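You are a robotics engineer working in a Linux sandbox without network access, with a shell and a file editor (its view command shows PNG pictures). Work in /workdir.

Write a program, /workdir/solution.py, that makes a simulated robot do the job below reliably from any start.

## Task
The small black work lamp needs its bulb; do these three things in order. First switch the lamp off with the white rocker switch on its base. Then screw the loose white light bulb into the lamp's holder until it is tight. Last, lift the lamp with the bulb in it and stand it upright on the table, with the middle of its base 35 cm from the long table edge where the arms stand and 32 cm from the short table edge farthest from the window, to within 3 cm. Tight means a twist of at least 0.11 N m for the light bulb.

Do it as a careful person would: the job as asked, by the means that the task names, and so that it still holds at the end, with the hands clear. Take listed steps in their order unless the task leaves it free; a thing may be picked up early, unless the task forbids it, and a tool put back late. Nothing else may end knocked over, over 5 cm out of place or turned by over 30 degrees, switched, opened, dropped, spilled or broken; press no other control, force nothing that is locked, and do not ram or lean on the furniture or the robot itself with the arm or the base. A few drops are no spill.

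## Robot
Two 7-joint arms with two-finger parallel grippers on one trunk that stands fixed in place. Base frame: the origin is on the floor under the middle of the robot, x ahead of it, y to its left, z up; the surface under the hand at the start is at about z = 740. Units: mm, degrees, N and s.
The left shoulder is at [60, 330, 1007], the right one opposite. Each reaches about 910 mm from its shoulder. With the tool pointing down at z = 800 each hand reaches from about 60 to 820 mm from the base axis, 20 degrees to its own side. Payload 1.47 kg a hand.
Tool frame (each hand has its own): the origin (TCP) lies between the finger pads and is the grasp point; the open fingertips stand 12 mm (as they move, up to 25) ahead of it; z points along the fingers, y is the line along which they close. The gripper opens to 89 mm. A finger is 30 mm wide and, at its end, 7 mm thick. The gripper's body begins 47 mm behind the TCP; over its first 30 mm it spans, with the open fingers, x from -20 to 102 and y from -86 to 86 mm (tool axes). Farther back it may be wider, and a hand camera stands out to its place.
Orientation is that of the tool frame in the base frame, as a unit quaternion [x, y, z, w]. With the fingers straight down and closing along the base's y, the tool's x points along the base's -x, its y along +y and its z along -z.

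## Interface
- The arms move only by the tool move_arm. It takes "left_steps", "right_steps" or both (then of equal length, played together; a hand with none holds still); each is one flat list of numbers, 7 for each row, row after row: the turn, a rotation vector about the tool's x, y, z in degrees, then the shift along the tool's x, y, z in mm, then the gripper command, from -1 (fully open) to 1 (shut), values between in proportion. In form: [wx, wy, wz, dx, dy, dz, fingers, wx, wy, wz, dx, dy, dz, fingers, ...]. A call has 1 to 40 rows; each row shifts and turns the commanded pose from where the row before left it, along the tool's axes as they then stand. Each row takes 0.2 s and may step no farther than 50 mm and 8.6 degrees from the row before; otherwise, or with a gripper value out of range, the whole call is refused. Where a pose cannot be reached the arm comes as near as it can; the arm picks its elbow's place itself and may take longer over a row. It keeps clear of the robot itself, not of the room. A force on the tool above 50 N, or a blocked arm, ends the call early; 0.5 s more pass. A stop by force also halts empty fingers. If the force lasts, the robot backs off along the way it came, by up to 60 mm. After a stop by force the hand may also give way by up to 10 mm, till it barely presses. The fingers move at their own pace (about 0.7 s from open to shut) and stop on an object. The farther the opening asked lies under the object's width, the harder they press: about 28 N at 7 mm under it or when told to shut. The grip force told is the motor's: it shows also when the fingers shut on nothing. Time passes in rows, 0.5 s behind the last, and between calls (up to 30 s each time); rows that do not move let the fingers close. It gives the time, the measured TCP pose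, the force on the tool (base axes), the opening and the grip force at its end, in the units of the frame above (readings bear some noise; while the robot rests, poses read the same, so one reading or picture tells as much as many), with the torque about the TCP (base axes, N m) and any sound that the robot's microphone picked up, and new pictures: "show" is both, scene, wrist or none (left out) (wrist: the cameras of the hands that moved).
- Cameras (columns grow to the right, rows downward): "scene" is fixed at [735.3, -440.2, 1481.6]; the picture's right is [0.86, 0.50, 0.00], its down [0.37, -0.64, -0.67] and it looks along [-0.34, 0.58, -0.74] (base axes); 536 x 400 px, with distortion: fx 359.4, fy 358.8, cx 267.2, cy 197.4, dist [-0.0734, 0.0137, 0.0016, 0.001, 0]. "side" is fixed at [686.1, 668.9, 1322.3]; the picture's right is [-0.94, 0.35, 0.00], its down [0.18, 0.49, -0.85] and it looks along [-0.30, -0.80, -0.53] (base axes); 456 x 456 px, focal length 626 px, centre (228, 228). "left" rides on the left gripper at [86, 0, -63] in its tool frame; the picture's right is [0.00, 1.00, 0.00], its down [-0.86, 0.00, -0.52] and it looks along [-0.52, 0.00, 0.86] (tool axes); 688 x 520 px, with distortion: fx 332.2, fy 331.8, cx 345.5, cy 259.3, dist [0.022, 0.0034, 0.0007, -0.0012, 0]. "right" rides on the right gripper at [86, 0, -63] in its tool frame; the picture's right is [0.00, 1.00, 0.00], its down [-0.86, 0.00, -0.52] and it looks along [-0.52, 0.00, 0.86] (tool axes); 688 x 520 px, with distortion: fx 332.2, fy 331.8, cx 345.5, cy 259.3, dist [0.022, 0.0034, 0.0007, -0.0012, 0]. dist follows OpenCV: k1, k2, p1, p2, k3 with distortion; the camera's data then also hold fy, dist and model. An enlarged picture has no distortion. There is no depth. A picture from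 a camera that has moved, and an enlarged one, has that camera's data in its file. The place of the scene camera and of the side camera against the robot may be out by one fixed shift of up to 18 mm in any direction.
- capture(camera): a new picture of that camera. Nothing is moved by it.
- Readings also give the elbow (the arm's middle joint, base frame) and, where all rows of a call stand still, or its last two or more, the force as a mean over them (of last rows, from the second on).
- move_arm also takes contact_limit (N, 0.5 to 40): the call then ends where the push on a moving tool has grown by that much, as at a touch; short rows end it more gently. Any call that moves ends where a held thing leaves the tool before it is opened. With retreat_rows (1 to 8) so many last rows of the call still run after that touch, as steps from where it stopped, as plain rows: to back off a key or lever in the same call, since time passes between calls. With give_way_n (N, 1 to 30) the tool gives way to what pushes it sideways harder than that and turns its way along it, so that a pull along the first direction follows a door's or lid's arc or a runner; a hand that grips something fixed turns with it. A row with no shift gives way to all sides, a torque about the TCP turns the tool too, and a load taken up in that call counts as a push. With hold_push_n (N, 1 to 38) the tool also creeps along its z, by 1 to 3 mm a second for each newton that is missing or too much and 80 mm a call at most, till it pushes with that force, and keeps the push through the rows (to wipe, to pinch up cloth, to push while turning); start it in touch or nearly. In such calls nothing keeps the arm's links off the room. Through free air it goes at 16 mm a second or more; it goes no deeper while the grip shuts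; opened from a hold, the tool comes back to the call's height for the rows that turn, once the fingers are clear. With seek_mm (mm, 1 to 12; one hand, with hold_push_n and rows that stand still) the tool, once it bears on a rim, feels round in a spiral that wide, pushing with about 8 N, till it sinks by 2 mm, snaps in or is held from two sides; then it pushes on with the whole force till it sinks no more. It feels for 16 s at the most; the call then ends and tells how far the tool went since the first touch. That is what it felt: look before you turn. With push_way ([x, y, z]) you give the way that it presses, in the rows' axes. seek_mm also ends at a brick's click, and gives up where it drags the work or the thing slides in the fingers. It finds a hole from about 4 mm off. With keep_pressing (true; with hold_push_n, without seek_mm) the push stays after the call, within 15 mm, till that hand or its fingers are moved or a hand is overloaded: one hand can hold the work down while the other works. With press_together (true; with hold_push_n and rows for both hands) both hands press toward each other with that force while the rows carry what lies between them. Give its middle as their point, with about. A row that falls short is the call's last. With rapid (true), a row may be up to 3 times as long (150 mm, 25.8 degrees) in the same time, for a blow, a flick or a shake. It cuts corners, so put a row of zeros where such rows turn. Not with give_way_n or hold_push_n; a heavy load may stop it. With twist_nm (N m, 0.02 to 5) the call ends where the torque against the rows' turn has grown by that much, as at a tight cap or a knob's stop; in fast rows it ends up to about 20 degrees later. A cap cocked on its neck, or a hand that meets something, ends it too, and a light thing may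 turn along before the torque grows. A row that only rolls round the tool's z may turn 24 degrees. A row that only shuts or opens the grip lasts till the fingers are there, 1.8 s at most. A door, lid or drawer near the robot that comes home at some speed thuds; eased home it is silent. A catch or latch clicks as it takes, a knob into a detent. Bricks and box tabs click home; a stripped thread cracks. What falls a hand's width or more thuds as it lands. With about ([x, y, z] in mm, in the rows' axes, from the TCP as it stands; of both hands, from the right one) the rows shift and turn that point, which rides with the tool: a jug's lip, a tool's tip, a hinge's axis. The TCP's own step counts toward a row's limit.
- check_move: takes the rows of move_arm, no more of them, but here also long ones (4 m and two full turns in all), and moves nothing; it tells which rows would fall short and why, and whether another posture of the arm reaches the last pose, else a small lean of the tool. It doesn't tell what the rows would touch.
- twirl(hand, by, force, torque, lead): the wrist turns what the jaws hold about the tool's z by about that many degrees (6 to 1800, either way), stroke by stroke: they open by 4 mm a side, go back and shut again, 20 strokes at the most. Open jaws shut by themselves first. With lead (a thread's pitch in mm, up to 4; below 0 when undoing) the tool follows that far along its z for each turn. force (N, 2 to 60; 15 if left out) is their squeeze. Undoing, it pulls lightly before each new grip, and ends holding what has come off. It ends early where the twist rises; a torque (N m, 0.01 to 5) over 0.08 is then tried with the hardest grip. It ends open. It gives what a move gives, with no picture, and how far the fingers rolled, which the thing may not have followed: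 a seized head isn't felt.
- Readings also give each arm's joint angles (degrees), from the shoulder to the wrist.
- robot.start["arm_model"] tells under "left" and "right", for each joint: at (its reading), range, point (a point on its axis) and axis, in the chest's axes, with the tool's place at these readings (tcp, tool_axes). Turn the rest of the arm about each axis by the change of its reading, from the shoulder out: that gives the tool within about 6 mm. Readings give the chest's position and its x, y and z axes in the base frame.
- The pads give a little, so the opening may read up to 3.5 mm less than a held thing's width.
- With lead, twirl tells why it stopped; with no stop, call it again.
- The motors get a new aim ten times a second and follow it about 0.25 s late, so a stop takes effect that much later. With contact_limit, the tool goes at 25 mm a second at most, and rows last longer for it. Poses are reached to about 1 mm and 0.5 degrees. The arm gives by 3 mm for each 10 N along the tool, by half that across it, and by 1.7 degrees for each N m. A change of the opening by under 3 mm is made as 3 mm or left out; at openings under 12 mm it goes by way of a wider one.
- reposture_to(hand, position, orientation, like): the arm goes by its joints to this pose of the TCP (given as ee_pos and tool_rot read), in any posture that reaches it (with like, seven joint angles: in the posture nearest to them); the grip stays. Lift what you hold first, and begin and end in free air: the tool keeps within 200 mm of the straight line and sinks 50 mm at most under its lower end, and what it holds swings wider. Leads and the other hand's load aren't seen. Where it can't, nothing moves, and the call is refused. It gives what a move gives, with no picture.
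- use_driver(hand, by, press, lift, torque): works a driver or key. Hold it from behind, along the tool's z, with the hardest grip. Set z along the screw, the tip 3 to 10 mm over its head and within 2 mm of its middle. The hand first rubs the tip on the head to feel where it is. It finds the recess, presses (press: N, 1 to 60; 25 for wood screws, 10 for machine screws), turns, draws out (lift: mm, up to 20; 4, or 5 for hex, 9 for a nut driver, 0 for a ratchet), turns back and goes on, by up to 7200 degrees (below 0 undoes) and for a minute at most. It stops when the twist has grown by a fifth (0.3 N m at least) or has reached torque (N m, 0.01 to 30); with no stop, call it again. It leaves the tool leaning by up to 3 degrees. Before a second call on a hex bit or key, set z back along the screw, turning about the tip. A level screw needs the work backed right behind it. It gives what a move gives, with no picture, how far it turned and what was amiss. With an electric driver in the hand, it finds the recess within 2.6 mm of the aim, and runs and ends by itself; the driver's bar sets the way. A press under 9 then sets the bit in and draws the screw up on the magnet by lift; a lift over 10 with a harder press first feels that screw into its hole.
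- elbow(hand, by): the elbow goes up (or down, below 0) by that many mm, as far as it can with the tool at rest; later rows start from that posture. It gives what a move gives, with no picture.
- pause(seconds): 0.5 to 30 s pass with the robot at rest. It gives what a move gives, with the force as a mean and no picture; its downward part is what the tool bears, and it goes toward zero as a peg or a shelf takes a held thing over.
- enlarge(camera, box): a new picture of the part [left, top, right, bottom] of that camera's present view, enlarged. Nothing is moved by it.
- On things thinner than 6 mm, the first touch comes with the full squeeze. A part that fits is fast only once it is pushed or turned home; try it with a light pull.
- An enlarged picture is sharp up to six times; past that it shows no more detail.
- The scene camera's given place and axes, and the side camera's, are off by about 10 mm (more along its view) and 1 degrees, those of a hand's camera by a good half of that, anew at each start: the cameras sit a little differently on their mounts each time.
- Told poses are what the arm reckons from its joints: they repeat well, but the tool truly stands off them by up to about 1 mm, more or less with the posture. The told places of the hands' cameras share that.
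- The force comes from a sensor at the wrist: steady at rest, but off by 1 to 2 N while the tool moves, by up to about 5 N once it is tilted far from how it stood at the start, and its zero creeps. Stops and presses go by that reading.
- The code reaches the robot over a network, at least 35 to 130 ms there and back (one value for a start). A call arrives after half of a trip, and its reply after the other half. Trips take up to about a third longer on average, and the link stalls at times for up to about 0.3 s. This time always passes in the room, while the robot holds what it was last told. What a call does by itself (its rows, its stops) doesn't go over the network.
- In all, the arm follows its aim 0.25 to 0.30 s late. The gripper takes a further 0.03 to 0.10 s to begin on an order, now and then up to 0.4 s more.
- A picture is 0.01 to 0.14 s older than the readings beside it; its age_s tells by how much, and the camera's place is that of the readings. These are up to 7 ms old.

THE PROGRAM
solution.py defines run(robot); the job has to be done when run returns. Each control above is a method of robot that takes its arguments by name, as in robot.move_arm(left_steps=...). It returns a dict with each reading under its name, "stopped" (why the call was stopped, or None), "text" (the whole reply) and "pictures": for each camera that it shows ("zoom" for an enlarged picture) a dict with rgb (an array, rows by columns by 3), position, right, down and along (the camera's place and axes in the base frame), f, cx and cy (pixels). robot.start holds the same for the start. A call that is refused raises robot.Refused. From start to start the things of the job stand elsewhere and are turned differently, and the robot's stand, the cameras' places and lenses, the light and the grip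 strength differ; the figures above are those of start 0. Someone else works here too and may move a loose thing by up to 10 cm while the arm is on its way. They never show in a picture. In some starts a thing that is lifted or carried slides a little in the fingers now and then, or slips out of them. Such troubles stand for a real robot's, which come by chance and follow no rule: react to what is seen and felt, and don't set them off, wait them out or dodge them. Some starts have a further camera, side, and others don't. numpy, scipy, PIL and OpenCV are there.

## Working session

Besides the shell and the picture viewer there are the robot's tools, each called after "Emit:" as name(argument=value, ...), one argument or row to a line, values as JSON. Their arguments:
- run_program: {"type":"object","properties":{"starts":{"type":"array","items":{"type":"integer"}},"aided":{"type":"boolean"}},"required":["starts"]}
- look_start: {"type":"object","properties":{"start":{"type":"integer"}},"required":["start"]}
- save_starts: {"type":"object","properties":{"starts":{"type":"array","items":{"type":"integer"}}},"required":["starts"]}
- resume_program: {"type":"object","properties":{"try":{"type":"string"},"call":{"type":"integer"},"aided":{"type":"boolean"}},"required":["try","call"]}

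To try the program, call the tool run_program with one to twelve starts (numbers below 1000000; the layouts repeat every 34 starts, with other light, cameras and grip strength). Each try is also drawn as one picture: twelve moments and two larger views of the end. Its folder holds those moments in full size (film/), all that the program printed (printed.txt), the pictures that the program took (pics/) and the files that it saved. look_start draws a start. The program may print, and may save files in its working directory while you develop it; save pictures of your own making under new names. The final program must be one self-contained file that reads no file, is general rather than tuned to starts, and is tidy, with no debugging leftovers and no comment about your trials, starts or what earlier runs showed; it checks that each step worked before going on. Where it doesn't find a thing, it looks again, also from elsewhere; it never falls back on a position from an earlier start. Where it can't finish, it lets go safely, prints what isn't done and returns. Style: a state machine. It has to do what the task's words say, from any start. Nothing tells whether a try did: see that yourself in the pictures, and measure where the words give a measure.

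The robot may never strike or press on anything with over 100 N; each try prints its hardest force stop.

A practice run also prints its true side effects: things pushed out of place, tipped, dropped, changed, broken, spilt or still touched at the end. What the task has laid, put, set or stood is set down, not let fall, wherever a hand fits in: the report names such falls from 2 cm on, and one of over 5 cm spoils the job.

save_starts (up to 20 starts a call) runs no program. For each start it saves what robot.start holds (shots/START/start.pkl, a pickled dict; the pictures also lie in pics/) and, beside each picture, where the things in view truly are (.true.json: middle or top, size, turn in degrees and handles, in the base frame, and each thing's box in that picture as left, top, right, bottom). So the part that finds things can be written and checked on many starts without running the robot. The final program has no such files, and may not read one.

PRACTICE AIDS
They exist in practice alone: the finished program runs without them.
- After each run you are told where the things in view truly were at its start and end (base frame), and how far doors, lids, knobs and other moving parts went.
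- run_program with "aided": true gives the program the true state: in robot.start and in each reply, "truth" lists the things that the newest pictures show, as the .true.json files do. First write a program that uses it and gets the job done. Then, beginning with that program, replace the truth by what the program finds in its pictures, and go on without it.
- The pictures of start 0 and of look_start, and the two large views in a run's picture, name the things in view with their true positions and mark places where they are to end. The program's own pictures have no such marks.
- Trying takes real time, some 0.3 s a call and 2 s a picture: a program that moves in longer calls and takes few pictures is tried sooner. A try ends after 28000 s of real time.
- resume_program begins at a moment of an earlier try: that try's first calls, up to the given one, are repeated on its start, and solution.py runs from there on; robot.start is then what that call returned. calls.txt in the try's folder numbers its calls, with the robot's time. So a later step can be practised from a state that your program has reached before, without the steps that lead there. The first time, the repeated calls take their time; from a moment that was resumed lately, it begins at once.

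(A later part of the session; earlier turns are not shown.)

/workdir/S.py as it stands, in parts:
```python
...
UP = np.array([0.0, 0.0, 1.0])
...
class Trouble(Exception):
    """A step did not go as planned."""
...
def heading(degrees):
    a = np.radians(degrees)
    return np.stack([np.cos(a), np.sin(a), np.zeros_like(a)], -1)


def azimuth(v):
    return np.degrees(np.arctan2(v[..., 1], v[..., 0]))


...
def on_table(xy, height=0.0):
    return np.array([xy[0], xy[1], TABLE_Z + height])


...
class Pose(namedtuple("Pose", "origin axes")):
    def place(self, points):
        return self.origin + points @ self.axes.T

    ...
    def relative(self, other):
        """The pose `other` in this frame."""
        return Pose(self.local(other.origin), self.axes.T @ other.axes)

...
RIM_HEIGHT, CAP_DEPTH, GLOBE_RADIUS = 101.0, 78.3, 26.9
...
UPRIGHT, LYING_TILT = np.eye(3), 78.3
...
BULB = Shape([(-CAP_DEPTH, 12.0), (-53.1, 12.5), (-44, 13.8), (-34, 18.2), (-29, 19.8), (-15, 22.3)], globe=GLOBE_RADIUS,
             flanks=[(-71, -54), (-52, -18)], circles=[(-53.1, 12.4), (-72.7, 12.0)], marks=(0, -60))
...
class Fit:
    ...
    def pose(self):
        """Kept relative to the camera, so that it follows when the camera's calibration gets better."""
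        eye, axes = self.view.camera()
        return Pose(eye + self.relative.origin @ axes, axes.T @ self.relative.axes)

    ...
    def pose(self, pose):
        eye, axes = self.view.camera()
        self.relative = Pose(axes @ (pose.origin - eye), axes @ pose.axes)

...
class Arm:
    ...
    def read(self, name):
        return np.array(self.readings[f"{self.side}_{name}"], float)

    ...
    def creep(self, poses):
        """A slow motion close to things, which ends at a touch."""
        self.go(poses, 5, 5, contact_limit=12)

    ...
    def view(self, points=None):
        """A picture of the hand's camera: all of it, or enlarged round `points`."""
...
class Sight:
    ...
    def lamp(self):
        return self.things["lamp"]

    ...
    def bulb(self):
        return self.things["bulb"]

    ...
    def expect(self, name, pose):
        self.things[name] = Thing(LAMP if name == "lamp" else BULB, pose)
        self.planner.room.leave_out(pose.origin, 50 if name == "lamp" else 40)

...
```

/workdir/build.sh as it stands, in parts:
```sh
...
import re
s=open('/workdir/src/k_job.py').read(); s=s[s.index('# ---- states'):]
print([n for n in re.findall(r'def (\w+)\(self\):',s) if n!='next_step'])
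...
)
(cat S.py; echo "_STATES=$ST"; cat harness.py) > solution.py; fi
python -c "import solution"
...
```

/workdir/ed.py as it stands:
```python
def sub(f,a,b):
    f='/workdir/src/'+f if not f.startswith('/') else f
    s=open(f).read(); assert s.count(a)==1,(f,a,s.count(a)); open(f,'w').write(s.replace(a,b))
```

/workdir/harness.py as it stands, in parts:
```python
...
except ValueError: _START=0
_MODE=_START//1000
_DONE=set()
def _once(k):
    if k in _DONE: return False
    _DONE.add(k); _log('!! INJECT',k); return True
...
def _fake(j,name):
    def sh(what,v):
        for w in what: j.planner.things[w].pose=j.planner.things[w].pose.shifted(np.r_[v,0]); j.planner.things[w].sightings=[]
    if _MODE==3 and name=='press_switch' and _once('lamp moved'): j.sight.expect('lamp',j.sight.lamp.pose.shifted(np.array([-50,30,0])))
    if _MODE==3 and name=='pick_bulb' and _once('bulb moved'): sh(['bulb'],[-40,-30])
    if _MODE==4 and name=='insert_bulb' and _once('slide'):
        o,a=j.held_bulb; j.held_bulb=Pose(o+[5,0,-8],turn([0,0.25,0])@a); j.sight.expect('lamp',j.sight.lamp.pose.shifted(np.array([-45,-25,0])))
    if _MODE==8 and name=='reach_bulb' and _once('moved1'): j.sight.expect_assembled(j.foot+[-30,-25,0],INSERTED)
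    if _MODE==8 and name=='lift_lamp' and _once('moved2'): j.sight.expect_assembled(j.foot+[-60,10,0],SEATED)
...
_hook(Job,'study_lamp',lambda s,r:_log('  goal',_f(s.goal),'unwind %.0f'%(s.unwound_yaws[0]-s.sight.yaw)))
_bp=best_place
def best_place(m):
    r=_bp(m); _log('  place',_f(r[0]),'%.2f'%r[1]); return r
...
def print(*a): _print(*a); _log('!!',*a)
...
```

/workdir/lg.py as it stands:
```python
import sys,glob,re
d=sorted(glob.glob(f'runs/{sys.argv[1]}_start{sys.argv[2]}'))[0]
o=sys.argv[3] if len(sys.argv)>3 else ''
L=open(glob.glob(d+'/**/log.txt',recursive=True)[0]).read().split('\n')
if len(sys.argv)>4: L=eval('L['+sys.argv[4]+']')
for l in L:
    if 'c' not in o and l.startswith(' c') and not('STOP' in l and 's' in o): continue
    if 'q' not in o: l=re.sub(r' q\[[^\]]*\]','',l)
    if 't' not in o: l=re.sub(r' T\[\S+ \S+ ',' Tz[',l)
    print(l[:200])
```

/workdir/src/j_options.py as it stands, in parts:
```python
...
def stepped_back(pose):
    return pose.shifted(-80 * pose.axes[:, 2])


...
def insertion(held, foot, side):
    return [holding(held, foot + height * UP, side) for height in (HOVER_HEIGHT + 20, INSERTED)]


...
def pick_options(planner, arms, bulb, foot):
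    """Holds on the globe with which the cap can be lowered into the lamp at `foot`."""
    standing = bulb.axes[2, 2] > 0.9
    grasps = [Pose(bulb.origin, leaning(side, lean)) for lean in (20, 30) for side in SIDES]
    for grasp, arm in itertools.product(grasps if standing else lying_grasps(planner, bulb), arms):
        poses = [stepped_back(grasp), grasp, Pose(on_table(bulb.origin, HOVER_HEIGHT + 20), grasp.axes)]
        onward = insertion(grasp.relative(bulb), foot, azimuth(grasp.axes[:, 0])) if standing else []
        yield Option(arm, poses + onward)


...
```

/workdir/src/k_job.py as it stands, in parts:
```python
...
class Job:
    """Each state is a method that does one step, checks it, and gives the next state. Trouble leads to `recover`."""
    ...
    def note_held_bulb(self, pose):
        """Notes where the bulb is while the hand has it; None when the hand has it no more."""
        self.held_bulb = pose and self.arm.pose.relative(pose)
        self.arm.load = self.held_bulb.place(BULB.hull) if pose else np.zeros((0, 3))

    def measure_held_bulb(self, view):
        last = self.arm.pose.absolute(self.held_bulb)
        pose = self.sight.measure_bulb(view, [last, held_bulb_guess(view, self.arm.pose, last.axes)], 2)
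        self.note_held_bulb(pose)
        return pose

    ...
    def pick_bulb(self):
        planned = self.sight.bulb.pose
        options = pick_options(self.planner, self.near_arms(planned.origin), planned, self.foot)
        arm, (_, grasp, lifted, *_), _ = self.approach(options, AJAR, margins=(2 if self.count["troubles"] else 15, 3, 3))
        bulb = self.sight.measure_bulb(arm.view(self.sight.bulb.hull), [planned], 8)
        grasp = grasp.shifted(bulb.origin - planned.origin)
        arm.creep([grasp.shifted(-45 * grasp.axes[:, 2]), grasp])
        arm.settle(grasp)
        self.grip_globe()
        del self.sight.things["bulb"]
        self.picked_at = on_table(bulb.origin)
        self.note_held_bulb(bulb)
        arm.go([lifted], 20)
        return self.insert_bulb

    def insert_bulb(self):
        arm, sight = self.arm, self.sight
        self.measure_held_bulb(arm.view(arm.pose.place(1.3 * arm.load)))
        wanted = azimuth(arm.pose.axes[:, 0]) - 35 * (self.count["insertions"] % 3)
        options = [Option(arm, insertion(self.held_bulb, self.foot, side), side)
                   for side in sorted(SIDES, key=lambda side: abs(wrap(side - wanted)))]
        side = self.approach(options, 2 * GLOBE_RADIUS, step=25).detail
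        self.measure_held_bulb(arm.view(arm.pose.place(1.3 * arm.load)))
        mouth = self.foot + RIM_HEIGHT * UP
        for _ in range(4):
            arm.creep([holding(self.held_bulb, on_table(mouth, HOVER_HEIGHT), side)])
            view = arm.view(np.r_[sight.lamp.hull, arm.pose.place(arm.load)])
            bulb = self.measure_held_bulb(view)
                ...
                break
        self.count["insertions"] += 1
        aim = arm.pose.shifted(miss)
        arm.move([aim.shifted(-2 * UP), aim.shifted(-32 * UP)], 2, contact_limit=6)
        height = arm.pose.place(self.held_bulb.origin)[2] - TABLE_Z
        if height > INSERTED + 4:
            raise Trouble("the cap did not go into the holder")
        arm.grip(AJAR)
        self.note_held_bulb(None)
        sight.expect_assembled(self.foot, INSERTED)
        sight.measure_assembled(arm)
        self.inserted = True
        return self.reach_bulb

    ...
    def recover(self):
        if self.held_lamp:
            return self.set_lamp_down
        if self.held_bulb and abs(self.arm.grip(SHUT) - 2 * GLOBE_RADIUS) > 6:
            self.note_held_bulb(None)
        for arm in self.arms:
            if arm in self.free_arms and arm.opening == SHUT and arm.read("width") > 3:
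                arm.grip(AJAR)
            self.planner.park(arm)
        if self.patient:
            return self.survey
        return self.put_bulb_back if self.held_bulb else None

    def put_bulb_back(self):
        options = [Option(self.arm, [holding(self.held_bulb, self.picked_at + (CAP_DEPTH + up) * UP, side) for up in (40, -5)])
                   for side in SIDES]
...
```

```bash
cd /workdir; python dg.py 034; for s in 278552 571368; do python lg.py 034 $s cst | awk '/== tighten_bulb/{f=1} /inspect_lamp/{if(f) exit} f' | grep -v "fit\|TRUTH work" | cut -c1-130 | tail -22; echo; done; grep -c "== tighten_bulb" runs/034*/log.txt
```

```text
034 16319(L33) str7/734 rel717.0 H153.9 walk4/-18.0 tilt3 unw -157 car6 rock -1.54 0.34 0.45 0.37 0.32 like .83 .21 .95 .80 low finB0.19 lifL0.28 F10
      !! awkward left [30 49 29 76 -65 100 -43]
      !! lift_lamp: the lamp slid in the fingers
      !! awkward left [30 53 31 70 -66 104 -44]
      !! home left
034 45186(L0) str8/718 rel719.0 H153.7 walk0/-3.0 tilt4 unw 137 car8 rock -0.55 0.36 0.34 0.33 0.27 0.25 like .80 .34 .94 .77 low finB0.18 lifL0.36 F10
      !! home right
      !! lift_lamp: the lamp slid in the fingers
034 278552(L24) str7/722 rel714.0 H154.4 walk6/-14.0 tilt2 unw -2 car4 rock -1.54 0.33 0.32 0.34 like .82 .39 .95 .79 low finB0.23 carL0.69 F11
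      !! awkward left [16 37 19 76 -20 87 -23]
034 567478(L18) str8/705 rel712.0 H154.0 walk2/2.0 tilt1 unw 147 car8 rock -0.66 0.38 0.46 0.25 0.28 like .94 .32 .00 .69 low finB0.2 griB0.6 F11
034 571368(L32) str18/702 rel710.0 H154.1 walk4/2.0 tilt1 unw 26 car3 rock -2.06 0.27 0.29 0.25 like .73 .21 .95 .76 low finB0.33 carL0.69 F9
034 750172(L30) str8/716 rel714.0 H154.3 walk4/-10.0 tilt2 unw 58 car6 rock -0.90 0.35 0.47 0.28 0.26 0.27 like .87 .37 .97 .77 low finB0.18 carL0.36 F12
      !! awkward right [52 51 -29 60 44 77 81]
      !! carry_lamp: the lamp slid in the fingers
      !! lift_lamp: the lamp slid in the fingers
034 944381(L31) str12/715 rel715.0 H154.5 walk0/0.0 tilt1 unw 150 151 car6 rock -0.80 0.42 0.38 0.37 0.32 like .94 .21 .96 .79 low finB0.14 insB0.49 F9
      !! insert_bulb: no clear way was found
      !! awkward left [42 52 -32 59 5 74 -90]
      !! no way out left
034 961834(L8) str6/719 rel729.0 H154.3 walk3/-3.0 tilt2 unw -160 car8 rock -1.39 0.35 0.35 0.36 0.26 like .94 .29 .94 .82 low finB0.17 carL0.48 F15
      !! awkward left [17 41 18 70 -24 87 -32]
      !! carry_lamp: the lamp slid in the fingers
== tighten_bulb cpu52 mem348
 c168 pause l n0 t308 [580.0 94.4 893.2] F[-2.1 -0.7 0.0] T[0.090 -0.280 -0.150] w71.6 
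 c169 move_ l n1 t309 [580.1 94.3 893.4] F[-1.5 -0.6 -0.1] T[0.070 -0.240 -0.130] w53.2 
 c170 move_ l n3 t310 [580.1 94.2 893.4] F[-3.2 0.4 5.6] T[0.090 -0.150 -0.140] w53.2 
 c171 move_ l n2 t312 [580.1 94.2 893.4] F[-4.5 1.4 9.1] T[0.070 -0.080 -0.140] w53.2 
 c172 move_ l n1 t312 [580.0 94.3 893.4] F[-0.9 -0.1 8.4] T[0.070 -0.090 -0.150] w53.2 
 c173 move_ l n2 t313 [579.9 94.1 893.4] F[-1.7 -1.4 7.9] T[0.150 -0.150 -0.010] w53.2 
  TRUTH light bulb [579.0, 95.0, 868.0] yaw -93.0 tilt 0
 c174 move_ l n1 t314 [579.9 94.1 893.4] F[-2.8 -0.7 10.2] T[0.090 -0.130 -0.010] w53.2 
 c175 move_ l n2 t315 [580.0 94.1 893.3] F[-3.4 -0.6 10.0] T[0.080 -0.170 0.060] w53.2 
 c176 move_ l n3 t316 [579.9 94.1 893.3] F[-0.7 -1.0 4.9] T[0.040 -0.280 -0.010] w53.2 
 c177 move_ l n2 t318 [579.7 94.1 893.4] F[-0.7 -2.2 2.4] T[0.080 -0.280 -0.140] w53.2 
 c178 move_ l n1 t318 [579.8 94.1 893.4] F[-1.0 -1.5 0.4] T[0.090 -0.300 -0.150] w53.2 
 c179 move_ l n1 t319 [579.6 94.2 893.9] F[-2.1 -0.8 0.0] T[0.090 -0.280 -0.150] w71.6 
  height 152.2
  tightened 727 True

== tighten_bulb cpu55 mem350
 c336 pause r n0 t442 [645.0 -29.8 892.6] F[-0.1 -0.2 0.1] T[0.010 -0.020 0.020] w72.0 
 c337 move_ r n1 t444 [645.4 -29.7 892.8] F[-1.9 -1.1 0.9] T[-0.040 0.030 0.010] w53.5 
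 c338 move_ r n3 t445 [645.3 -29.8 892.8] F[-2.6 -1.4 3.6] T[-0.090 0.000 -0.010] w53.5 
 c339 move_ r n2 t446 [645.0 -29.9 892.7] F[-2.6 -1.6 6.7] T[-0.110 0.010 -0.010] w53.5 
 c340 move_ r n1 t446 [644.9 -29.9 892.7] F[-0.1 -0.6 7.1] T[-0.090 0.040 0.000] w53.5 
 c341 move_ r n2 t448 [645.0 -29.8 892.7] F[-0.2 -1.4 7.4] T[-0.030 0.010 0.200] w53.5 
 c342 move_ r n3 t449 [645.0 -29.8 892.7] F[1.0 -0.8 5.1] T[0.060 -0.060 0.200] w53.5 
 c343 move_ r n2 t450 [644.8 -30.1 892.7] F[1.9 1.2 1.4] T[0.080 -0.130 0.040] w53.5 
 c344 move_ r n1 t450 [644.8 -30.0 892.7] F[2.4 0.8 1.6] T[0.110 -0.090 0.020] w53.5 
 c345 move_ r n1 t451 [644.9 -30.0 892.7] F[1.4 0.6 1.3] T[0.040 0.000 0.030] w53.5 
 c346 move_ r n1 t452 [644.6 -30.1 891.9] F[0.1 0.1 0.1] T[-0.030 0.010 0.000] w72.0 
  height 152.4
  tightened 704 True

runs/034_start16319/log.txt:1
runs/034_start278552/log.txt:1
runs/034_start45186/log.txt:1
runs/034_start567478/log.txt:1
runs/034_start571368/log.txt:1
runs/034_start750172/log.txt:1
runs/034_start944381/log.txt:1
runs/034_start961834/log.txt:1
```

```bash
cd /workdir && for s in 16319 45186 750172 961834; do echo "#### $s"; python lg.py 034 $s cst | grep -B9 -A9 "slid in" | cut -c1-150 | grep -v "^--"; done | head -120
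```

```text
#### 16319
 c186 move_ l n20 conta=2.50 t342 [590.1 96.3 826.2] F[0.2 -0.4 0.0] T[0.040 -0.030 0.040] w53.6 
 c187 pause l n0 t344 [590.0 96.2 826.1] F[0.1 -0.3 0.0] T[0.040 -0.030 0.020] w53.6 
 c188 move_ l n1 t345 [589.9 96.3 826.1] F[-0.2 -0.5 0.5] T[0.210 -0.160 0.030] w36.3 
 c189 move_ l n6 t347 [589.1 95.5 867.7] F[0.1 -0.5 -6.1] T[0.040 -0.020 0.020] w39.7 
  TRUTH work lamp [591.0, 99.0, 805.0] yaw 30.0 tilt 3
  TRUTH light bulb [591.0, 102.0, 883.0] yaw -102.0 tilt 3
  TRUTH work lamp [592.0, 98.0, 806.0] yaw 30.0 tilt 3
  fit LAMP [593.2 108.0 779.5] ax[-0.2 -0.8] sup0.39/148 pic 38
  fit LAMP [589.3 77.3 789.7] ax[0.4 8.6] sup0.28/123 pic 38
!! lift_lamp: the lamp slid in the fingers
== recover cpu60 mem342
== set_lamp_down cpu60 mem342
 c191 move_ l n25 conta=10.00 t354 [589.2 93.9 854.0] F[0.0 -1.3 -2.9] T[0.000 0.030 0.060] w39.7 STOP stopped in row 12 (left hand): the force on the
  TRUTH work lamp [591.0, 98.0, 792.0] yaw 30.0 tilt 2
  TRUTH light bulb [591.0, 101.0, 869.0] yaw -102.0 tilt 2
 c192 move_ l n1 t355 [589.3 95.1 854.3] F[0.0 -0.5 0.1] T[0.050 -0.040 0.000] w53.9 
  TRUTH work lamp [592.0, 97.0, 790.0] yaw 30.0 tilt 0
  TRUTH light bulb [592.0, 97.0, 868.0] yaw -101.0 tilt 0
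 c193 move_ l n16 conta=12.00 t359 [574.1 32.0 899.7] F[0.3 -0.2 0.0] T[0.020 -0.020 0.040] w53.9 
#### 45186
 c218 pause l n0 t394 [575.6 -19.1 825.8] F[0.7 -0.2 -0.5] T[0.000 -0.020 0.020] w54.0 
 c219 move_ l n1 t396 [575.7 -18.0 826.2] F[1.2 1.5 0.7] T[-0.130 0.100 0.000] w36.5 
  TRUTH work lamp [580.0, -19.0, 790.0] yaw 175.0 tilt 0
  TRUTH light bulb [580.0, -19.0, 868.0] yaw -26.0 tilt 0
 c220 move_ l n6 t398 [574.8 -20.8 869.1] F[0.7 0.9 -6.1] T[0.020 0.030 -0.020] w39.2 
  TRUTH work lamp [575.0, -18.0, 809.0] yaw 180.0 tilt 4
  TRUTH light bulb [579.0, -22.0, 886.0] yaw -21.0 tilt 4
  fit LAMP [588.8 -22.3 768.7] ax[0.1 -0.2] sup0.39/119 pic 45
  fit LAMP [596.3 -17.1 773.1] ax[-4.8 -5.3] sup0.36/134 pic 45
!! lift_lamp: the lamp slid in the fingers
== recover cpu67 mem347
== set_lamp_down cpu67 mem347
 c222 move_ l n26 conta=10.00 t405 [574.7 -20.0 853.0] F[0.2 -0.3 -3.8] T[0.000 -0.010 0.060] w39.2 STOP stopped in row 12 (left hand): the force on t
  TRUTH work lamp [575.0, -19.0, 792.0] yaw 180.0 tilt 3
  TRUTH light bulb [579.0, -21.0, 870.0] yaw -21.0 tilt 3
 c223 move_ l n1 t406 [575.3 -20.1 854.1] F[-1.1 1.9 1.9] T[-0.080 -0.040 -0.040] w53.5 
  TRUTH work lamp [574.0, -17.0, 791.0] yaw 180.0 tilt 1
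  TRUTH light bulb [574.0, -18.0, 868.0] yaw -22.0 tilt 1
 c224 move_ l n16 conta=12.00 t410 [511.9 -4.6 898.6] F[1.1 -0.4 -0.3] T[0.010 0.030 0.010] w53.5 
#### 750172
  TRUTH work lamp [573.0, 105.0, 834.0] yaw -163.0 tilt 0
  TRUTH light bulb [573.0, 105.0, 912.0] yaw -79.0 tilt 0
  fit LAMP [573.2 104.7 784.0] ax[0.8 0.0] sup0.70/136 pic 38
== carry_lamp cpu57 mem343
 c197 move_ l n8 conta=3.50 t356 [568.8 74.7 869.0] F[-0.4 -1.3 -5.6] T[0.110 0.040 0.150] w40.7 STOP stopped in row 8 (left hand): the force on the t
  TRUTH work lamp [573.0, 81.0, 805.0] yaw -161.0 tilt 2
  TRUTH light bulb [574.0, 78.0, 882.0] yaw -78.0 tilt 2
  fit LAMP [581.3 78.2 777.1] ax[-0.6 0.4] sup0.37/147 pic 39
  fit LAMP [566.9 77.1 785.2] ax[8.3 1.1] sup0.36/145 pic 39
!! carry_lamp: the lamp slid in the fingers
== recover cpu62 mem343
== set_lamp_down cpu62 mem343
 c199 move_ l n26 conta=10.00 t364 [568.8 75.6 855.4] F[-1.4 0.3 -2.6] T[0.070 0.010 0.050] w40.3 STOP stopped in row 11 (left hand): the force on the
  TRUTH work lamp [574.0, 80.0, 791.0] yaw -161.0 tilt 2
  TRUTH light bulb [574.0, 78.0, 869.0] yaw -77.0 tilt 2
 c200 move_ l n1 t365 [569.6 74.5 855.7] F[-0.9 -1.1 0.2] T[0.110 -0.030 0.100] w54.0 
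  TRUTH work lamp [574.0, 82.0, 790.0] yaw -161.0 tilt 0
  TRUTH light bulb [574.0, 82.0, 868.0] yaw -78.0 tilt 0
 c201 move_ l n16 conta=12.00 t369 [505.5 59.3 901.2] F[-0.9 -0.7 0.2] T[0.080 -0.030 0.060] w54.0 
 c207 pause l n0 t382 [505.4 97.1 871.9] F[-0.2 -0.9 -0.2] T[0.090 -0.020 0.120] w54.0 
 c208 move_ l n20 conta=2.50 t387 [569.4 83.5 826.0] F[0.2 -1.1 -0.6] T[0.100 -0.030 0.140] w54.0 
 c209 pause l n0 t388 [569.2 83.7 826.1] F[-0.2 -1.1 -0.3] T[0.100 -0.020 0.140] w54.0 
 c210 move_ l n1 t389 [569.0 82.9 826.4] F[-0.3 -2.4 0.1] T[-0.030 0.000 0.070] w36.8 
 c211 move_ l n6 t391 [569.5 83.4 868.2] F[-0.1 0.0 -6.5] T[0.060 -0.010 0.050] w36.3 
  TRUTH work lamp [573.0, 84.0, 814.0] yaw -164.0 tilt 0
  TRUTH light bulb [573.0, 83.0, 891.0] yaw -80.0 tilt 0
  fit LAMP [576.3 83.9 774.7] ax[-2.8 -0.4] sup0.39/124 pic 43
  fit LAMP [564.9 89.9 772.0] ax[6.0 -0.4] sup0.37/123 pic 43
!! lift_lamp: the lamp slid in the fingers
== recover cpu71 mem343
== set_lamp_down cpu71 mem343
 c213 move_ l n26 conta=10.00 t399 [569.2 83.9 845.0] F[-0.1 -0.4 -3.2] T[0.080 -0.020 0.130] w35.9 STOP stopped in row 16 (left hand): the force on t
  TRUTH work lamp [573.0, 84.0, 790.0] yaw -164.0 tilt 0
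  TRUTH light bulb [573.0, 84.0, 868.0] yaw -80.0 tilt 0
 c214 move_ l n1 t400 [569.9 82.9 845.4] F[-0.1 -0.8 0.1] T[0.090 0.040 0.100] w54.0 
 c215 move_ l n16 conta=12.00 t404 [505.5 96.7 890.6] F[-0.1 -0.7 -0.3] T[0.070 -0.020 0.080] w54.0 
== inspect_lamp cpu71 mem343
 c216 move_ l n12 conta=12.00 t408 [514.9 81.2 908.2] F[0.0 -0.4 -0.4] T[0.060 -0.020 0.020] w88.8 
#### 961834
  TRUTH work lamp [603.0, 75.0, 832.0] yaw -1.0 tilt 0
  TRUTH light bulb [603.0, 75.0, 910.0] yaw -148.0 tilt 0
  fit LAMP [605.0 74.0 782.7] ax[-0.2 0.6] sup0.79/140 pic 37
== carry_lamp cpu54 mem347
 c190 move_ l n8 conta=3.50 t342 [602.0 55.5 867.5] F[0.1 -0.4 -5.7] T[0.010 0.080 0.100] w40.0 STOP stopped in row 7 (left hand): the force on the to
  TRUTH work lamp [607.0, 55.0, 805.0] yaw -11.0 tilt 1
  TRUTH light bulb [607.0, 57.0, 883.0] yaw -159.0 tilt 1
  fit LAMP [619.7 60.9 778.0] ax[-1.1 -0.6] sup0.48/153 pic 38
  fit LAMP [590.2 49.4 799.3] ax[6.1 0.7] sup0.48/104 pic 38
!! carry_lamp: the lamp slid in the fingers
== recover cpu58 mem347
== set_lamp_down cpu58 mem347
 c192 move_ l n25 conta=10.00 t349 [601.2 55.0 853.8] F[-1.0 -0.5 -3.1] T[0.050 0.050 0.100] w40.0 STOP stopped in row 12 (left hand): the force on th
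  TRUTH work lamp [604.0, 55.0, 791.0] yaw -12.0 tilt 2
  TRUTH light bulb [606.0, 56.0, 869.0] yaw -160.0 tilt 2
 c193 move_ l n1 t350 [602.0 55.1 854.9] F[0.0 -0.5 -0.1] T[0.040 0.040 0.100] w54.4 
  TRUTH work lamp [603.0, 55.0, 790.0] yaw -10.0 tilt 0
  TRUTH light bulb [603.0, 55.0, 868.0] yaw -157.0 tilt 0
 c194 move_ l n16 conta=12.00 t354 [538.6 37.5 900.4] F[-0.1 -0.3 -0.2] T[0.040 0.010 0.080] w54.4 
```

```bash
cd /workdir && python lg.py 034 944381 csq | awk '/== pick_bulb/{f=1} /== grip_bulb/{if(f) exit} f' | cut -c1-190 | head -70; cat src/h_plan.py
```

```text
== pick_bulb cpu32 mem333
 c52 move_ l n10 t102 [466.1 225.7 1049.7] F[-0.2 0.1 0.0] Tz[0.000] w88.9 q[26 -14 -14 118 6 74 100] 
 c53 move_ l n9 t104 [464.3 438.1 1050.3] F[0.0 -0.1 -0.1] Tz[0.000] w88.9 q[13 -15 -29 118 1 74 104] 
 c54 move_ r n11 t107 [588.0 -72.8 893.6] F[0.1 -0.2 -0.3] Tz[0.020] w72.1 q[23 17 -0 113 21 35 127] 
  option right lean20 side240 cam240 None gaps [43 10 56] cpu32
  fit BULB [599.8 -51.1 819.1] ax[-0.2 -0.1] sup0.92/122 pic 19
 c56 move_ r n17 conta=12.00 t112 [600.3 -51.6 819.7] F[-0.1 0.4 -0.3] Tz[0.000] w72.1 q[24 28 1 111 24 27 126] 
 c57 move_ r n1 t113 [600.2 -51.6 819.9] F[-0.1 0.5 -0.2] Tz[0.000] w53.5 q[24 28 1 111 24 27 126] 
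  TRUTH light bulb [601.0, -50.0, 792.0] yaw -90.0 tilt 1
 c58 move_ r n7 t115 [600.4 -49.1 944.2] F[0.4 -0.1 -1.3] Tz[0.030] w53.5 q[26 17 -2 105 18 43 133] 
  TRUTH light bulb [601.0, -48.0, 917.0] yaw -90.0 tilt 1
== insert_bulb cpu33 mem333
  fit BULB [600.8 -48.3 942.0] ax[0.3 -0.3] sup0.89/114 pic 20
  fit BULB [600.9 -48.4 942.1] ax[0.4 -0.3] sup0.88/115 pic 20
!! insert_bulb: no clear way was found
== recover cpu34 mem333
 c60 move_ r n1 t118 [600.6 -49.0 944.5] F[0.2 -0.2 -0.7] Tz[0.030] w53.5 q[26 17 -2 105 18 43 133] 
 c61 move_ r n7 t120 [433.0 -137.6 1050.3] F[0.2 0.1 -0.4] Tz[0.030] w53.5 q[25 -24 -2 132 13 57 136] 
  TRUTH light bulb [434.0, -136.0, 1022.0] yaw -90.0 tilt 1
 c62 move_ r n9 t122 [466.4 -438.2 1050.8] F[-0.1 0.3 -0.3] Tz[-0.010] w53.5 q[1 -25 -18 132 4 56 143] 
  TRUTH light bulb [468.0, -437.0, 1023.0] yaw -132.0 tilt 1
== survey cpu34 mem333
 c63 move_ l n2 t123 [465.2 439.2 1050.1] F[-0.1 0.3 0.0] Tz[0.000] w88.9 q[13 -15 -29 118 1 74 104] 
 c64 repos l n0 t129 [425.4 123.1 1050.1] F[0.0 -0.1 0.2] Tz[0.000] w88.9 q[30 -8 -2 111 2 81 -152] 
 c65 move_ l n5 t131 [290.1 200.0 1075.3] F[0.0 -0.2 0.0] Tz[0.010] w88.9 q[27 -38 0 132 2 91 -153] 
  option left lean5 side360 cam180 None gaps [217 150 322] cpu34
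 c67 move_ l n11 t135 [290.0 -199.8 1077.0] F[0.0 -0.1 0.2] Tz[-0.010] w88.9 q[47 26 26 67 -6 91 -109] 
  option left lean5 side360 cam180 None gaps [220 150 322] cpu35
 c69 move_ l n12 t140 [401.0 238.4 1074.1] F[-0.2 0.1 0.0] Tz[0.010] w88.9 q[23 -36 -4 135 -8 68 -159] 
  option left lean14 side180 cam180 None gaps [260 150 320] cpu36
 c71 move_ l n12 t144 [400.7 -239.9 1077.1] F[-0.2 0.1 0.2] Tz[-0.020] w88.9 q[53 40 23 46 -28 91 -111] 
  option left lean14 side180 cam180 None gaps [262 150 320] cpu37
 c73 move_ l n10 t147 [480.3 150.4 1075.1] F[-0.4 -0.3 0.0] Tz[0.020] w88.9 q[20 -20 6 126 -9 54 -150] 
  option left lean22 side180 cam180 None gaps [221 150 318] cpu38
 c75 move_ l n8 t150 [480.6 -150.0 1076.3] F[-0.3 0.2 0.2] Tz[-0.020] w88.9 q[37 23 24 75 -29 73 -115] 
  option left lean22 side180 cam180 None gaps [255 150 318] cpu39
  place [696.0 104.0 740.0] 0.90
  place [696.0 108.0 740.0] 0.27
== study_lamp cpu40 mem354
 c77 move_ l n9 t156 [637.5 97.0 907.7] F[-0.3 -0.1 -0.1] Tz[0.000] w88.9 q[9 28 18 93 -16 54 -143] 
  option left lean9 side185 cam185 None gaps [86 72 154] cpu42
  fit LAMP [698.4 108.0 740.3] ax[-0.0 -0.2] sup0.87/203 pic 28
  obs lamp [698.5 107.8 740.0] mount [0.4 -3.9 0.9]
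 c80 move_ l n12 t162 [661.0 51.6 904.2] F[-0.6 0.1 -0.2] Tz[0.000] w88.9 q[31 32 -2 87 -19 50 -41] 
  option left lean19 side204 cam280 None gaps [67 69 135] cpu44
  fit LAMP [698.2 108.1 740.3] ax[-0.1 -0.1] sup0.91/203 pic 30
  obs lamp [698.2 107.9 740.0] mount [0.2 -3.9 0.8]
  rocker [7.00 0.38]
  goal [627.4 -34.9 740.0] unwind 151
== insert_bulb cpu47 mem370
  fit BULB [468.0 -438.2 1048.6] ax[0.4 -0.2] sup0.87/115 pic 31
  fit BULB [473.9 -435.8 1042.1] ax[0.9 0.1] sup0.57/113 pic 31
 c84 move_ l n10 t170 [442.6 153.9 1050.2] F[-0.3 -0.5 -0.1] Tz[0.010] w88.9 q[34 -21 -2 128 -19 63 -41] 
 c85 move_ l n9 t172 [466.4 439.6 1050.1] F[-0.3 -1.0 0.3] Tz[0.000] w88.9 q[13 -22 -18 128 -25 65 -36] 
 c86 move_ r n25 t178 [699.1 104.1 946.1] F[0.0 0.3 -0.5] Tz[0.000] w52.8 q[30 57 4 41 6 64 150] 
  TRUTH light bulb [697.0, 107.0, 920.0] yaw -92.0 tilt 7
  option right lean20 side240 cam240 [240] gaps [71 34 135] cpu49
  fit BULB [699.1 104.5 945.2] ax[2.0 -2.7] sup0.49/112 pic 32
  fit BULB [699.4 105.0 945.1] ax[6.3 -3.7] sup0.93/113 pic 32
 c88 move_ r n5 conta=12.00 t182 [697.4 107.8 925.3] F[0.0 0.4 -0.3] Tz[-0.010] w52.8 q[33 52 2 54 2 53 149] 
  TRUTH light bulb [698.0, 109.0, 899.0] yaw -89.0 tilt 0
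  fit BULB [697.7 108.3 924.7] ax[0.2 -0.4] sup0.90/112 pic 33
  fit BULB [697.7 108.4 924.7] ax[0.3 -0.4] sup0.90/113 pic 33
  fit LAMP [697.8 107.8 741.3] ax[-0.3 -0.3] sup0.77/181 pic 33
 c90 move_ r n1 conta=12.00 t184 [697.5 106.2 925.2] F[0.2 0.2 -0.1] Tz[0.010] w52.8 q[33 51 2 55 2 52 149] 
  TRUTH light bulb [698.0, 107.0, 899.0] yaw -89.0 tilt 0
  fit BULB [697.6 107.0 924.6] ax[-0.2 -0.1] sup0.89/112 pic 34
  fit BULB [697.7 107.1 924.6] ax[-0.2 -0.0] sup0.88/113 pic 34
  fit LAMP [698.0 107.9 740.9] ax[-0.2 -0.2] sup0.73/179 pic 34
 c92 move_ r n1 conta=12.00 t186 [696.9 107.1 926.0] F[0.2 0.2 0.0] Tz[0.000] w52.8 q[33 52 2 54 2 54 150] 


# ---------------------------------------------------------------- planning

Option = namedtuple("Option", "arm poses detail", defaults=[None])


class Planner:
    """Picks among ways of doing a step and brings a hand there, clear of the room and of the things in `things`."""

    def __init__(self, arms):
        self.arms = arms
        self.room = Room([arm.shoulder for arm in arms])
        self.things = {}
        self.working = set(arms)

    def gaps(self, poses, points):
        """For each pose, how near these points of the tool come to the room, to the things and to the table."""
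        found = []
        for k in range(0, len(poses), 100):
            placed = np.array([pose.place(points) for pose in poses[k:k + 100]])
            near = [thing.distance(placed).min(1) for thing in self.things.values()] + [np.full(len(placed), 150.0)]
            found.append([self.room.distance(placed).min(1), np.min(near, axis=0), placed[..., 2].min(1) - TABLE_Z])
        return np.hstack(found)

    def clear(self, poses, points, margins):
        return all(gap.min() >= margin for gap, margin in zip(self.gaps(poses, points), margins))

    def fits(self, option, points, margins):
        """Whether there is space for an option; beyond its second pose the things count no more, as they are moved."""
        return (self.clear(path(option.poses[:1] + option.poses[:2], 20, 15), points, margins)
                and self.clear(path(option.poses[:1] + option.poses, 20, 15), points, (margins[0], 0, margins[2])))

    def arm_clear(self, arm, postures):
        core = np.array([arm.forearm(joints) for joints in postures[::-2]])
        return np.min([self.room.distance(core), core[..., 2] - TABLE_Z, *(t.distance(core) for t in self.things.values())]) > 60

    def passage(self, arm, joints, poses, points):
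        """The postures along a way through free air, or None if it is not clear or not in reach."""
        steps = path(poses, 20, 8)
        ends = self.gaps([poses[0], poses[-1]], points)
        margins = [min(wanted, gap.min() - 2) for wanted, gap in zip((25, 20, 20), ends)]
        postures = self.clear(steps, points, margins) and arm.follow(joints, steps)
        return postures if postures and self.arm_clear(arm, postures) else None

    @staticmethod
    def raised(pose):
        return pose.shifted(max(TABLE_Z + 250 - pose.origin[2], 0) * UP)

    @staticmethod
    def drawn_in(arm, pose):
        out = (pose.origin - arm.shoulder) * [1, 1, 0]
        return Pose(on_table(arm.shoulder + 420 * unit(out), 310), pose.axes)

    def ways_out(self, arm, pose):
        """Ways from `pose` to the free air in front of the shoulder."""
        back, inward = pose.shifted(-70 * pose.axes[:, 2]), self.drawn_in(arm, pose)
        aside = [pose.shifted(along * pose.axes[:, 0] + 20 * UP) for along in (70, -70)]
        return [[self.raised(pose), inward], [back, self.raised(back), inward], [inward], [pose.shifted(60 * UP), inward],
                *([first, inward] for first in (back, *aside))]

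    def way_out(self, arm, joints, pose, points):
        """The first of the ways out that is clear and in reach, and the posture at its end."""
        for way in self.ways_out(arm, pose):
            postures = self.passage(arm, joints, [pose, *way], points)
            if postures:
                return way, postures[-1]
        return None, None

    def can_work(self, option, joints):
        """Whether the arm can go through the option's poses from this posture, and get away afterward."""
        arm, last = option.arm, option.poses[-1]
        postures = arm.follow(joints, path(option.poses[:1] + option.poses, 20, 8))
        return bool(postures) and self.arm_clear(arm, postures) and any(
            arm.follow(postures[-1], path([last, *way], 20, 8)) for way in self.ways_out(arm, last)[:2])

    def direct_way(self, option, points):
        arm, goal = option.arm, option.poses[0]
        start = arm.pose
        for way in ([goal], [self.raised(start), self.raised(goal), goal]):
            postures = self.passage(arm, arm.joints, [start, *way], points)
            if postures and self.can_work(option, postures[-1]) and self.way_out(arm, postures[-1], goal, points)[0]:
                return way
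        return None

    def fresh_way(self, option, points):
        """A posture in free air and the way on from it, planned backward from the work."""
        arm, goal = option.arm, option.poses[0]
        for joints in arm.postures(goal):
            if self.can_work(option, joints):
                way, posture = self.way_out(arm, joints, goal, points)
                if way:
                    return posture, way[::-1] + [goal]
        return None, None

    def withdraw(self, arm, points, step=40.0):
        """Takes a hand to the free air; where no way there is surely clear, it creeps along the roomiest one."""
        def promise(way):
            steps = path([arm.pose, *way], 20, 8)
            return bool(arm.follow(arm.joints, steps)), np.minimum(self.gaps(steps, points).min(0), 15).mean()

        clear, _ = self.way_out(arm, arm.joints, arm.pose, points)
        if clear:
            arm.go(clear, step)
        else:
            arm.creep(max(self.ways_out(arm, arm.pose), key=promise))

    def park(self, arm):
        if arm in self.working:
            points = np.r_[arm.hand.shape.points, arm.load]
            self.withdraw(arm, points)
            swing = np.sign(arm.shoulder[1]) * 15 - azimuth(arm.pose.origin - arm.shoulder)
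            way = [arm.pose.turned(share * swing, arm.shoulder) for share in np.linspace(0, 1, 5)]
            if self.passage(arm, arm.joints, way, points):
                arm.go(way)
            else:
                arm.go_home()
            self.working.remove(arm)

    def travel(self, arm, way, points, step):
        """Goes along `way`, and creeps at its end where that is low enough to meet a thing that was moved."""
        top = max((thing.hull[:, 2].max() for thing in self.things.values()), default=TABLE_Z)
        steps = path([arm.pose, *way], step, 8)
        low = len(list(itertools.takewhile(lambda pose: pose.place(points)[:, 2].min() < top + 10, steps[::-1])))
        if low < len(steps):
            arm.go(steps[:len(steps) - low], 1.1 * step, 8.5)
        if low:
            arm.creep(steps[-low:])

    def plans(self, options, gripper, margins):
        """The options that can be carried out, each with the posture to take first, if any, and the way to it."""
        clear = (option for option in options if self.fits(option, gripper, margins))
        first = list(itertools.islice(clear, 8))
        direct = ((o, None, self.direct_way(o, np.r_[gripper, o.arm.load])) for o in first)
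        fresh = ((o, *self.fresh_way(o, np.r_[gripper, o.arm.load])) for o in itertools.chain(first, clear))
        return ((option, joints, way) for option, joints, way in itertools.chain(direct, fresh) if way)

    def approach(self, options, opening, margins=(10, 4, 6), alone=True, step=40.0):
        """Brings a hand to the first pose of the first option that it can carry out, and gives that option."""
        gripper = Gripper(opening).points
        for option, joints, way in itertools.islice(self.plans(options, gripper, margins), 6):
            arm, points = option.arm, np.r_[gripper, option.arm.load]
            for other in self.arms:
                if alone and other is not arm:
                    self.park(other)
            self.working.add(arm)
            if joints is not None:
                self.withdraw(arm, points, step)
                arm.change_posture(way.pop(0), joints)
            if not len(arm.load):
                arm.opening = opening
            self.travel(arm, way, points, step)
            if len(option.poses) == 1 or self.can_work(option, arm.joints):
                return option
        raise Trouble("no clear way was found")Traceback (most recent call last):
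  File "/workdir/lg.py", line 10, in <module>
    print(l[:200])
    ~~~~~^^^^^^^^^
BrokenPipeError: [Errno 32] Broken pipe
```

```bash
cd /workdir && cat > el.py <<'E'
import sys,glob,re,numpy as np
R={}
for d in sorted(sum([glob.glob(f'runs/{r}_start*') for r in sys.argv[1:]],[])):
    try: L=open(d+'/log.txt').read().split('\n')
    except FileNotFoundError: continue
    s=int(d.split('start')[1])
    if 1000<=s<10000: continue
    st=None; m4={}; arm={}; lamp=bulb=None
    for l in L:
        if l.startswith('=='): st=l.split()[1]
        m=re.match(r'  option (\w)',l)
        if m and st in('pick_bulb',): arm.setdefault(st,m[1])
        m=re.match(r'  obs lamp \[([^\]]*)',l)
        if m and st=='study_lamp' and lamp is None: lamp=np.array(m[1].split(),float)
        m=re.match(r'  fit BULB \[([^\]]*)',l)
        if m and st=='pick_bulb' and bulb is None: bulb=np.array(m[1].split(),float)
        m=re.search(r' q\[([^\]]*)\]',l)
        if m and st in('pick_bulb','insert_bulb') and 'conta' in l: m4[st]=min(m4.get(st,999),float(m[1].split()[3]))
    if lamp is None or bulb is None: continue
    far=[max(np.linalg.norm(p[:2]-[60,y]) for p in(lamp,bulb)) for y in(330,-330)]
    R.setdefault(s%34,[]).append((lamp[:2].round(),bulb[:2].round(),np.round(far),arm.get('pick_bulb'),m4.get('insert_bulb')))
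for k in sorted(R):
    r=R[k]; print(k,*r[-1][:3],' '.join(f'{x[3]}{x[4]:.0f}' for x in r[-5:] if x[4]))
E
python el.py 02? 03?
```

```text
0 [566. 130.] [551. -51.] [621. 684.] r90 r90 r88 r92
1 [528.  76.] [500. -49.] [581. 619.] r105 r105
2 [673.  92.] [601. -50.] [661. 745.] r63 r64 r63 r63
3 [598.  93.] [600. -48.] [660. 684.] r88
4 [530. 130.] [500.   1.] [550. 658.] l111 l112 l108
5 [464. 137.] [499.  -0.] [550. 617.] r108
6 [547.  73.] [550. -49.] [619. 632.] r102 r100
7 [597.  90.] [501. -50.] [589. 682.] r88 r89 r87 r87
8 [593.  95.] [ 600. -100.] [690. 682.] r89 r87 r88 r85
9 [644.  27.] [549. -51.] [658. 684.] l66 l66
10 [660.   2.] [ 602. -100.] [692. 686.] l73 r83 r89
11 [599. 105.] [549.  -0.] [590. 693.] l95 r85 r86 r85
12 [625.  34.] [550. -49.] [638. 672.] r86
13 [704. -24.] [598. -99.] [735. 713.] r74 r71
14 [577. 101.] [500.   2.] [565. 673.] l102 l99 r93 l101
15 [589. -16.] [ 598. -100.] [689. 615.] r102 r101
16 [593.  15.] [ 549. -100.] [652. 634.] l78 r97 r100
17 [515.  86.] [549. -51.] [620. 617.] r105 r106
18 [568. 164.] [499.   1.] [549. 709.] r80 r81 r80
19 [554.  22.] [ 501. -101.] [617. 606.] r108 r109 r108 r108
20 [518.  98.] [500.   1.] [550. 627.] r104 r106
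21 [628.  32.] [ 599. -101.] [690. 674.] r90 r86
22 [642.   1.] [ 550. -100.] [668. 669.] r90
23 [650.  -1.] [550. -99.] [676. 675.] r88 r89
24 [571.  95.] [601. -50.] [661. 664.] r93 r92 r92
25 [610.  40.] [551. -49.] [622. 663.] r92
26 [705. -46.] [ 601. -100.] [747. 705.] r76 r79
27 [541. 130.] [499. -50.] [580. 666.] r93 r93
28 [703. -86.] [602. -99.] [766. 687.] r83 r83
29 [687. -21.] [600.  -1.] [719. 699.] r79 r81 r80
30 [562. 130.] [549. -49.] [619. 681.] r86 r86 r84
31 [705. 109.] [600. -51.] [682. 780.] l66 l63 r54
32 [645. -30.] [549. -50.] [687. 657.] r92 r94 r93
33 [579.  96.] [601. -50.] [661. 672.] r87 r90 r90
```

```bash
cd /workdir && python - <<'E'
from ed import sub
sub('j_options.py','''    """Holds on the globe with which the cap can be lowered into the lamp at `foot`."""''','''    """Holds on the globe with which the cap can be lowered into the lamp at `foot`, with some reach to spare."""''')
sub('j_options.py','''        onward = insertion(grasp.relative(bulb), foot, azimuth(grasp.axes[:, 0])) if standing else []
''','''        beyond = foot + 12 * heading(azimuth(foot - arm.shoulder))
        onward = insertion(grasp.relative(bulb), beyond, azimuth(grasp.axes[:, 0])) if standing else []
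''')
sub('k_job.py','''        self.picked_at = on_table(bulb.origin)
''','''        self.picked_at, self.count["tries with this hold"] = on_table(bulb.origin), 0
''')
sub('k_job.py','''        arm, sight = self.arm, self.sight
        self.measure_held_bulb(arm.view(arm.pose.place(1.3 * arm.load)))
        wanted''','''        arm, sight = self.arm, self.sight
        self.count["tries with this hold"] += 1
        self.measure_held_bulb(arm.view(arm.pose.place(1.3 * arm.load)))
        wanted''')
sub('k_job.py','''        if self.patient:
            return self.survey
        return self.put_bulb_back if self.held_bulb else None

    def put_bulb_back(self):
        options''','''        if self.held_bulb and (self.count["tries with this hold"] >= 3 or not self.patient):
            return self.put_bulb_back
        return self.survey if self.patient else None

    def put_bulb_back(self):
        self.count["tries with this hold"] = 0
        options''')
sub('k_job.py','''        self.note_held_bulb(None)
        return self.finish
''','''        self.note_held_bulb(None)
        self.sight.expect("bulb", Pose(self.picked_at + CAP_DEPTH * UP, UPRIGHT))
        arm.creep([stepped_back(arm.pose)])
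        return self.recover
''')
s=open('harness.py').read()
s=s.replace("_MODE=_START//1000\n","_MODE=_START//1000 if not 3500<=_START<3600 else -1\n")
s=s.replace("    if _MODE==3 and name=='press_switch'","    if _MODE==-1 and name=='reach_bulb': pass\n    if _MODE==3 and name=='press_switch'")
s=s.replace("_bp=best_place\n","""_ap=Job.approach
def _approach(s,*a,**k):
    if _MODE==-1 and _S['state']=='insert_bulb' and (_once('a') or _once('b') or _once('c')): raise Trouble('injected: no way')
    return _ap(s,*a,**k)
Job.approach=_approach
_bp=best_place
""")
open('harness.py','w').write(s)
E
./build.sh; cat src/f_room.py src/c_find.py; python -c "print([(s,s%34) for s in (3533,3504,3519)])"
```

```text
Not done: switching the lamp off, screwing the bulb in, standing the lamp at its place.


def table_edge(views, outward, stretch, span):
    """Points on the table's straight edge that faces about azimuth `outward`, where wood steps down to a darker floor."""
    distances = np.arange(*span, 2.0)
    best = 0.35, None
    for normal in heading(outward + np.arange(-8, 8.1, 0.5)):
        points = distances[:, None, None] * normal + np.linspace(*stretch, 40)[:, None] * np.cross(UP, normal) + TABLE_Z * UP
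        votes = 0
        for view in views:
            inner, outer, beyond = (view.sample(view.light, points + d * normal, np.nan) for d in (-3, 3, 16))
            step = ndimage.gaussian_filter1d(np.nan_to_num(inner - outer), 1.0, axis=0)
            wood = (np.abs(view.sample(view.blueness, points - 4 * normal)) < 0.19) & (inner > -0.3)
            cord = beyond - outer > np.maximum(step / 2, 0.15)
            votes = votes + (wood & ~cord & (step > 0.08) & (step == ndimage.maximum_filter1d(step, 7, axis=0)))
        score = np.minimum(ndimage.convolve1d(1.0 * votes, [0.3, 0.7, 1.0, 0.7, 0.3], axis=0), 1).mean(1)
        if score.max() > best[0]:
            first = np.argmax(score > 0.6 * score.max())
            band = slice(max(first - 3, 0), first + 8)
            best = score.max(), np.repeat(points[band].reshape(-1, 3), votes[band].ravel(), axis=0)
    if best[1] is None:
        raise Trouble("an edge of the table was not found")
    return best[1]


def measure_table(views):
    """The lamp's goal, and the azimuth that the short edge away from the window faces."""
    long_edge = table_edge(views, 180, (-150, 200), (-420, -100))
    short_edge = table_edge(views, 90, -long_edge[:, 0].mean() - np.array([280, 20]), (100, 520))

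    def residuals(x):
        goal = on_table(x)
        return soften(np.r_[(long_edge - goal) @ heading(x[2] + 90) - FROM_LONG_EDGE,
                            (short_edge - goal) @ heading(x[2]) - FROM_SHORT_EDGE] / 2)

    x = least_squares(residuals, [long_edge[:, 0].mean() + FROM_LONG_EDGE, short_edge[:, 1].mean() - FROM_SHORT_EDGE, 90.0]).x
    return on_table(x), x[2]


class Room:
    """Distances to the bulky things on the table; space counts as taken until a picture shows it empty."""

    CELL = 6.0
    LOW = np.array([120.0, -620.0, TABLE_Z])

    def __init__(self, shoulders):
        self.levels = self.LOW + self.CELL * np.moveaxis(np.mgrid[:140, :207, :40:2], 0, -1)
        self.ceiling = np.where(np.min([self.span(s) for s in shoulders], axis=0) < 560, TABLE_Z + 140, 2000.0)
        self.views, self.field = deque(maxlen=24), None

    def span(self, point):
        return np.linalg.norm(self.levels[:, :, 0, :2] - point[:2], axis=-1)

    def add(self, view):
        self.views.append(view)
        self.field = None

    def leave_out(self, centre, radius):
        """Takes a thing that is modelled by itself out of the map."""
        self.ceiling[self.span(centre) < radius] = TABLE_Z
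        self.field = None

    def heights(self):
        free = np.zeros(self.levels.shape[:3], bool)
        for view in self.views:
            ground = cv2.erode(cv2.medianBlur(view.ground.astype(np.uint8), 5), np.ones((3, 3), np.uint8))
            free |= view.sample(ground.astype(np.float32), self.levels) > 0.9
        airy = ndimage.minimum_filter1d(free, 3, axis=2, origin=-1)
        z = self.levels[..., 2]
        tops = airy & ~np.pad(airy, ((0, 0), (0, 0), (1, 0)))[:, :, :-1] & (z < TABLE_Z + 140)
        heights = np.maximum(np.where(airy, z, np.inf).min(2), np.where(tops, z, 0).max(2))
        return ndimage.grey_opening(np.minimum(heights, self.ceiling), size=(5, 5))

    def distance(self, points):
        if self.field is None:
            above = TABLE_Z + self.CELL * np.arange(1, 81) > self.heights()[..., None]
            self.field = self.CELL * ndimage.distance_transform_edt(above).astype(np.float32)
        cells = np.moveaxis((points - self.LOW) / self.CELL, -1, 0)
        return ndimage.map_coordinates(self.field, cells, order=1, mode="nearest")


GRID_X, GRID_Y = np.arange(200.0, 900.0, 4.0), np.arange(-500.0, 500.0, 4.0)
GRID = np.stack(np.meshgrid(GRID_X, GRID_Y, [TABLE_Z], indexing="ij"), -1)[:, :, 0]


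def lamp_likeness(view, feet, with_bulb):
    """How much the picture looks as if the lamp stood at each of `feet`."""
    near = unit((view.eye - feet) * [1, 1, 0])
    side = np.cross(UP, near)

    def mean(image, spots):
        return np.mean([view.sample(image, feet + a * near + b * side + c * UP) for a, b, c in spots], axis=0)

    arc = np.radians([-100, -65, -30, 0, 30, 65, 100])
    dark, pale = view.dark, view.pale
    base = mean(dark, [(31 * np.cos(a), 31 * np.sin(a), 13) for a in arc])
    around = mean(dark, [(47 * np.cos(a), 47 * np.sin(a), 0) for a in arc])
    if with_bulb:
        return np.sqrt(np.clip(base - around, 0, 1) * globe_likeness(view, feet + SEATED * UP))
    holder = mean(pale, [(0, -15, 101), (0, 15, 101), (15, 0, 101), (-15, 0, 101), (18, 0, 90), (18, 0, 75), (18, 0, 60)])
    beside = mean(pale, [(0, s * 26, h) for s in (-1, 1) for h in (65, 85, 101)])
    return np.sqrt(np.clip(base - around, 0, 1) * np.clip(holder - beside, 0, 1))


def globe_likeness(view, centres):
    """How much the picture looks as if the bulb's globe were at each of `centres`."""
    sight = unit(centres - view.eye)
    a = unit(np.cross(sight, [0.6, 0.8, 0.0]))
    b = np.cross(sight, a)
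    pale = view.pale * ramp(view.light, -0.3, -0.05)

    def ring(radius, count):
        angles = np.arange(count) * 2 * np.pi / count
        return np.array([view.sample(pale, centres + radius * (np.cos(t) * a + np.sin(t) * b)) for t in angles])

    rim = ring(21, 12)
    return np.clip(rim - ring(33, 12), 0, 1).mean(0) * ring(11, 6).mean(0)


def best_place(maps):
    """The grid cell on which three pictures agree best, each allowed a small camera error, and their mean likeness."""
    agreed = np.sort([ndimage.maximum_filter(m, 5) for m in maps], axis=0)[-3:].mean(0)
    cell = np.unravel_index(np.argmax(agreed + 0.3 * ndimage.gaussian_filter(np.mean(maps, 0), 1.5)), agreed.shape)
    return GRID[cell], agreed[cell]
[(3533, 31), (3504, 2), (3519, 17)]
```

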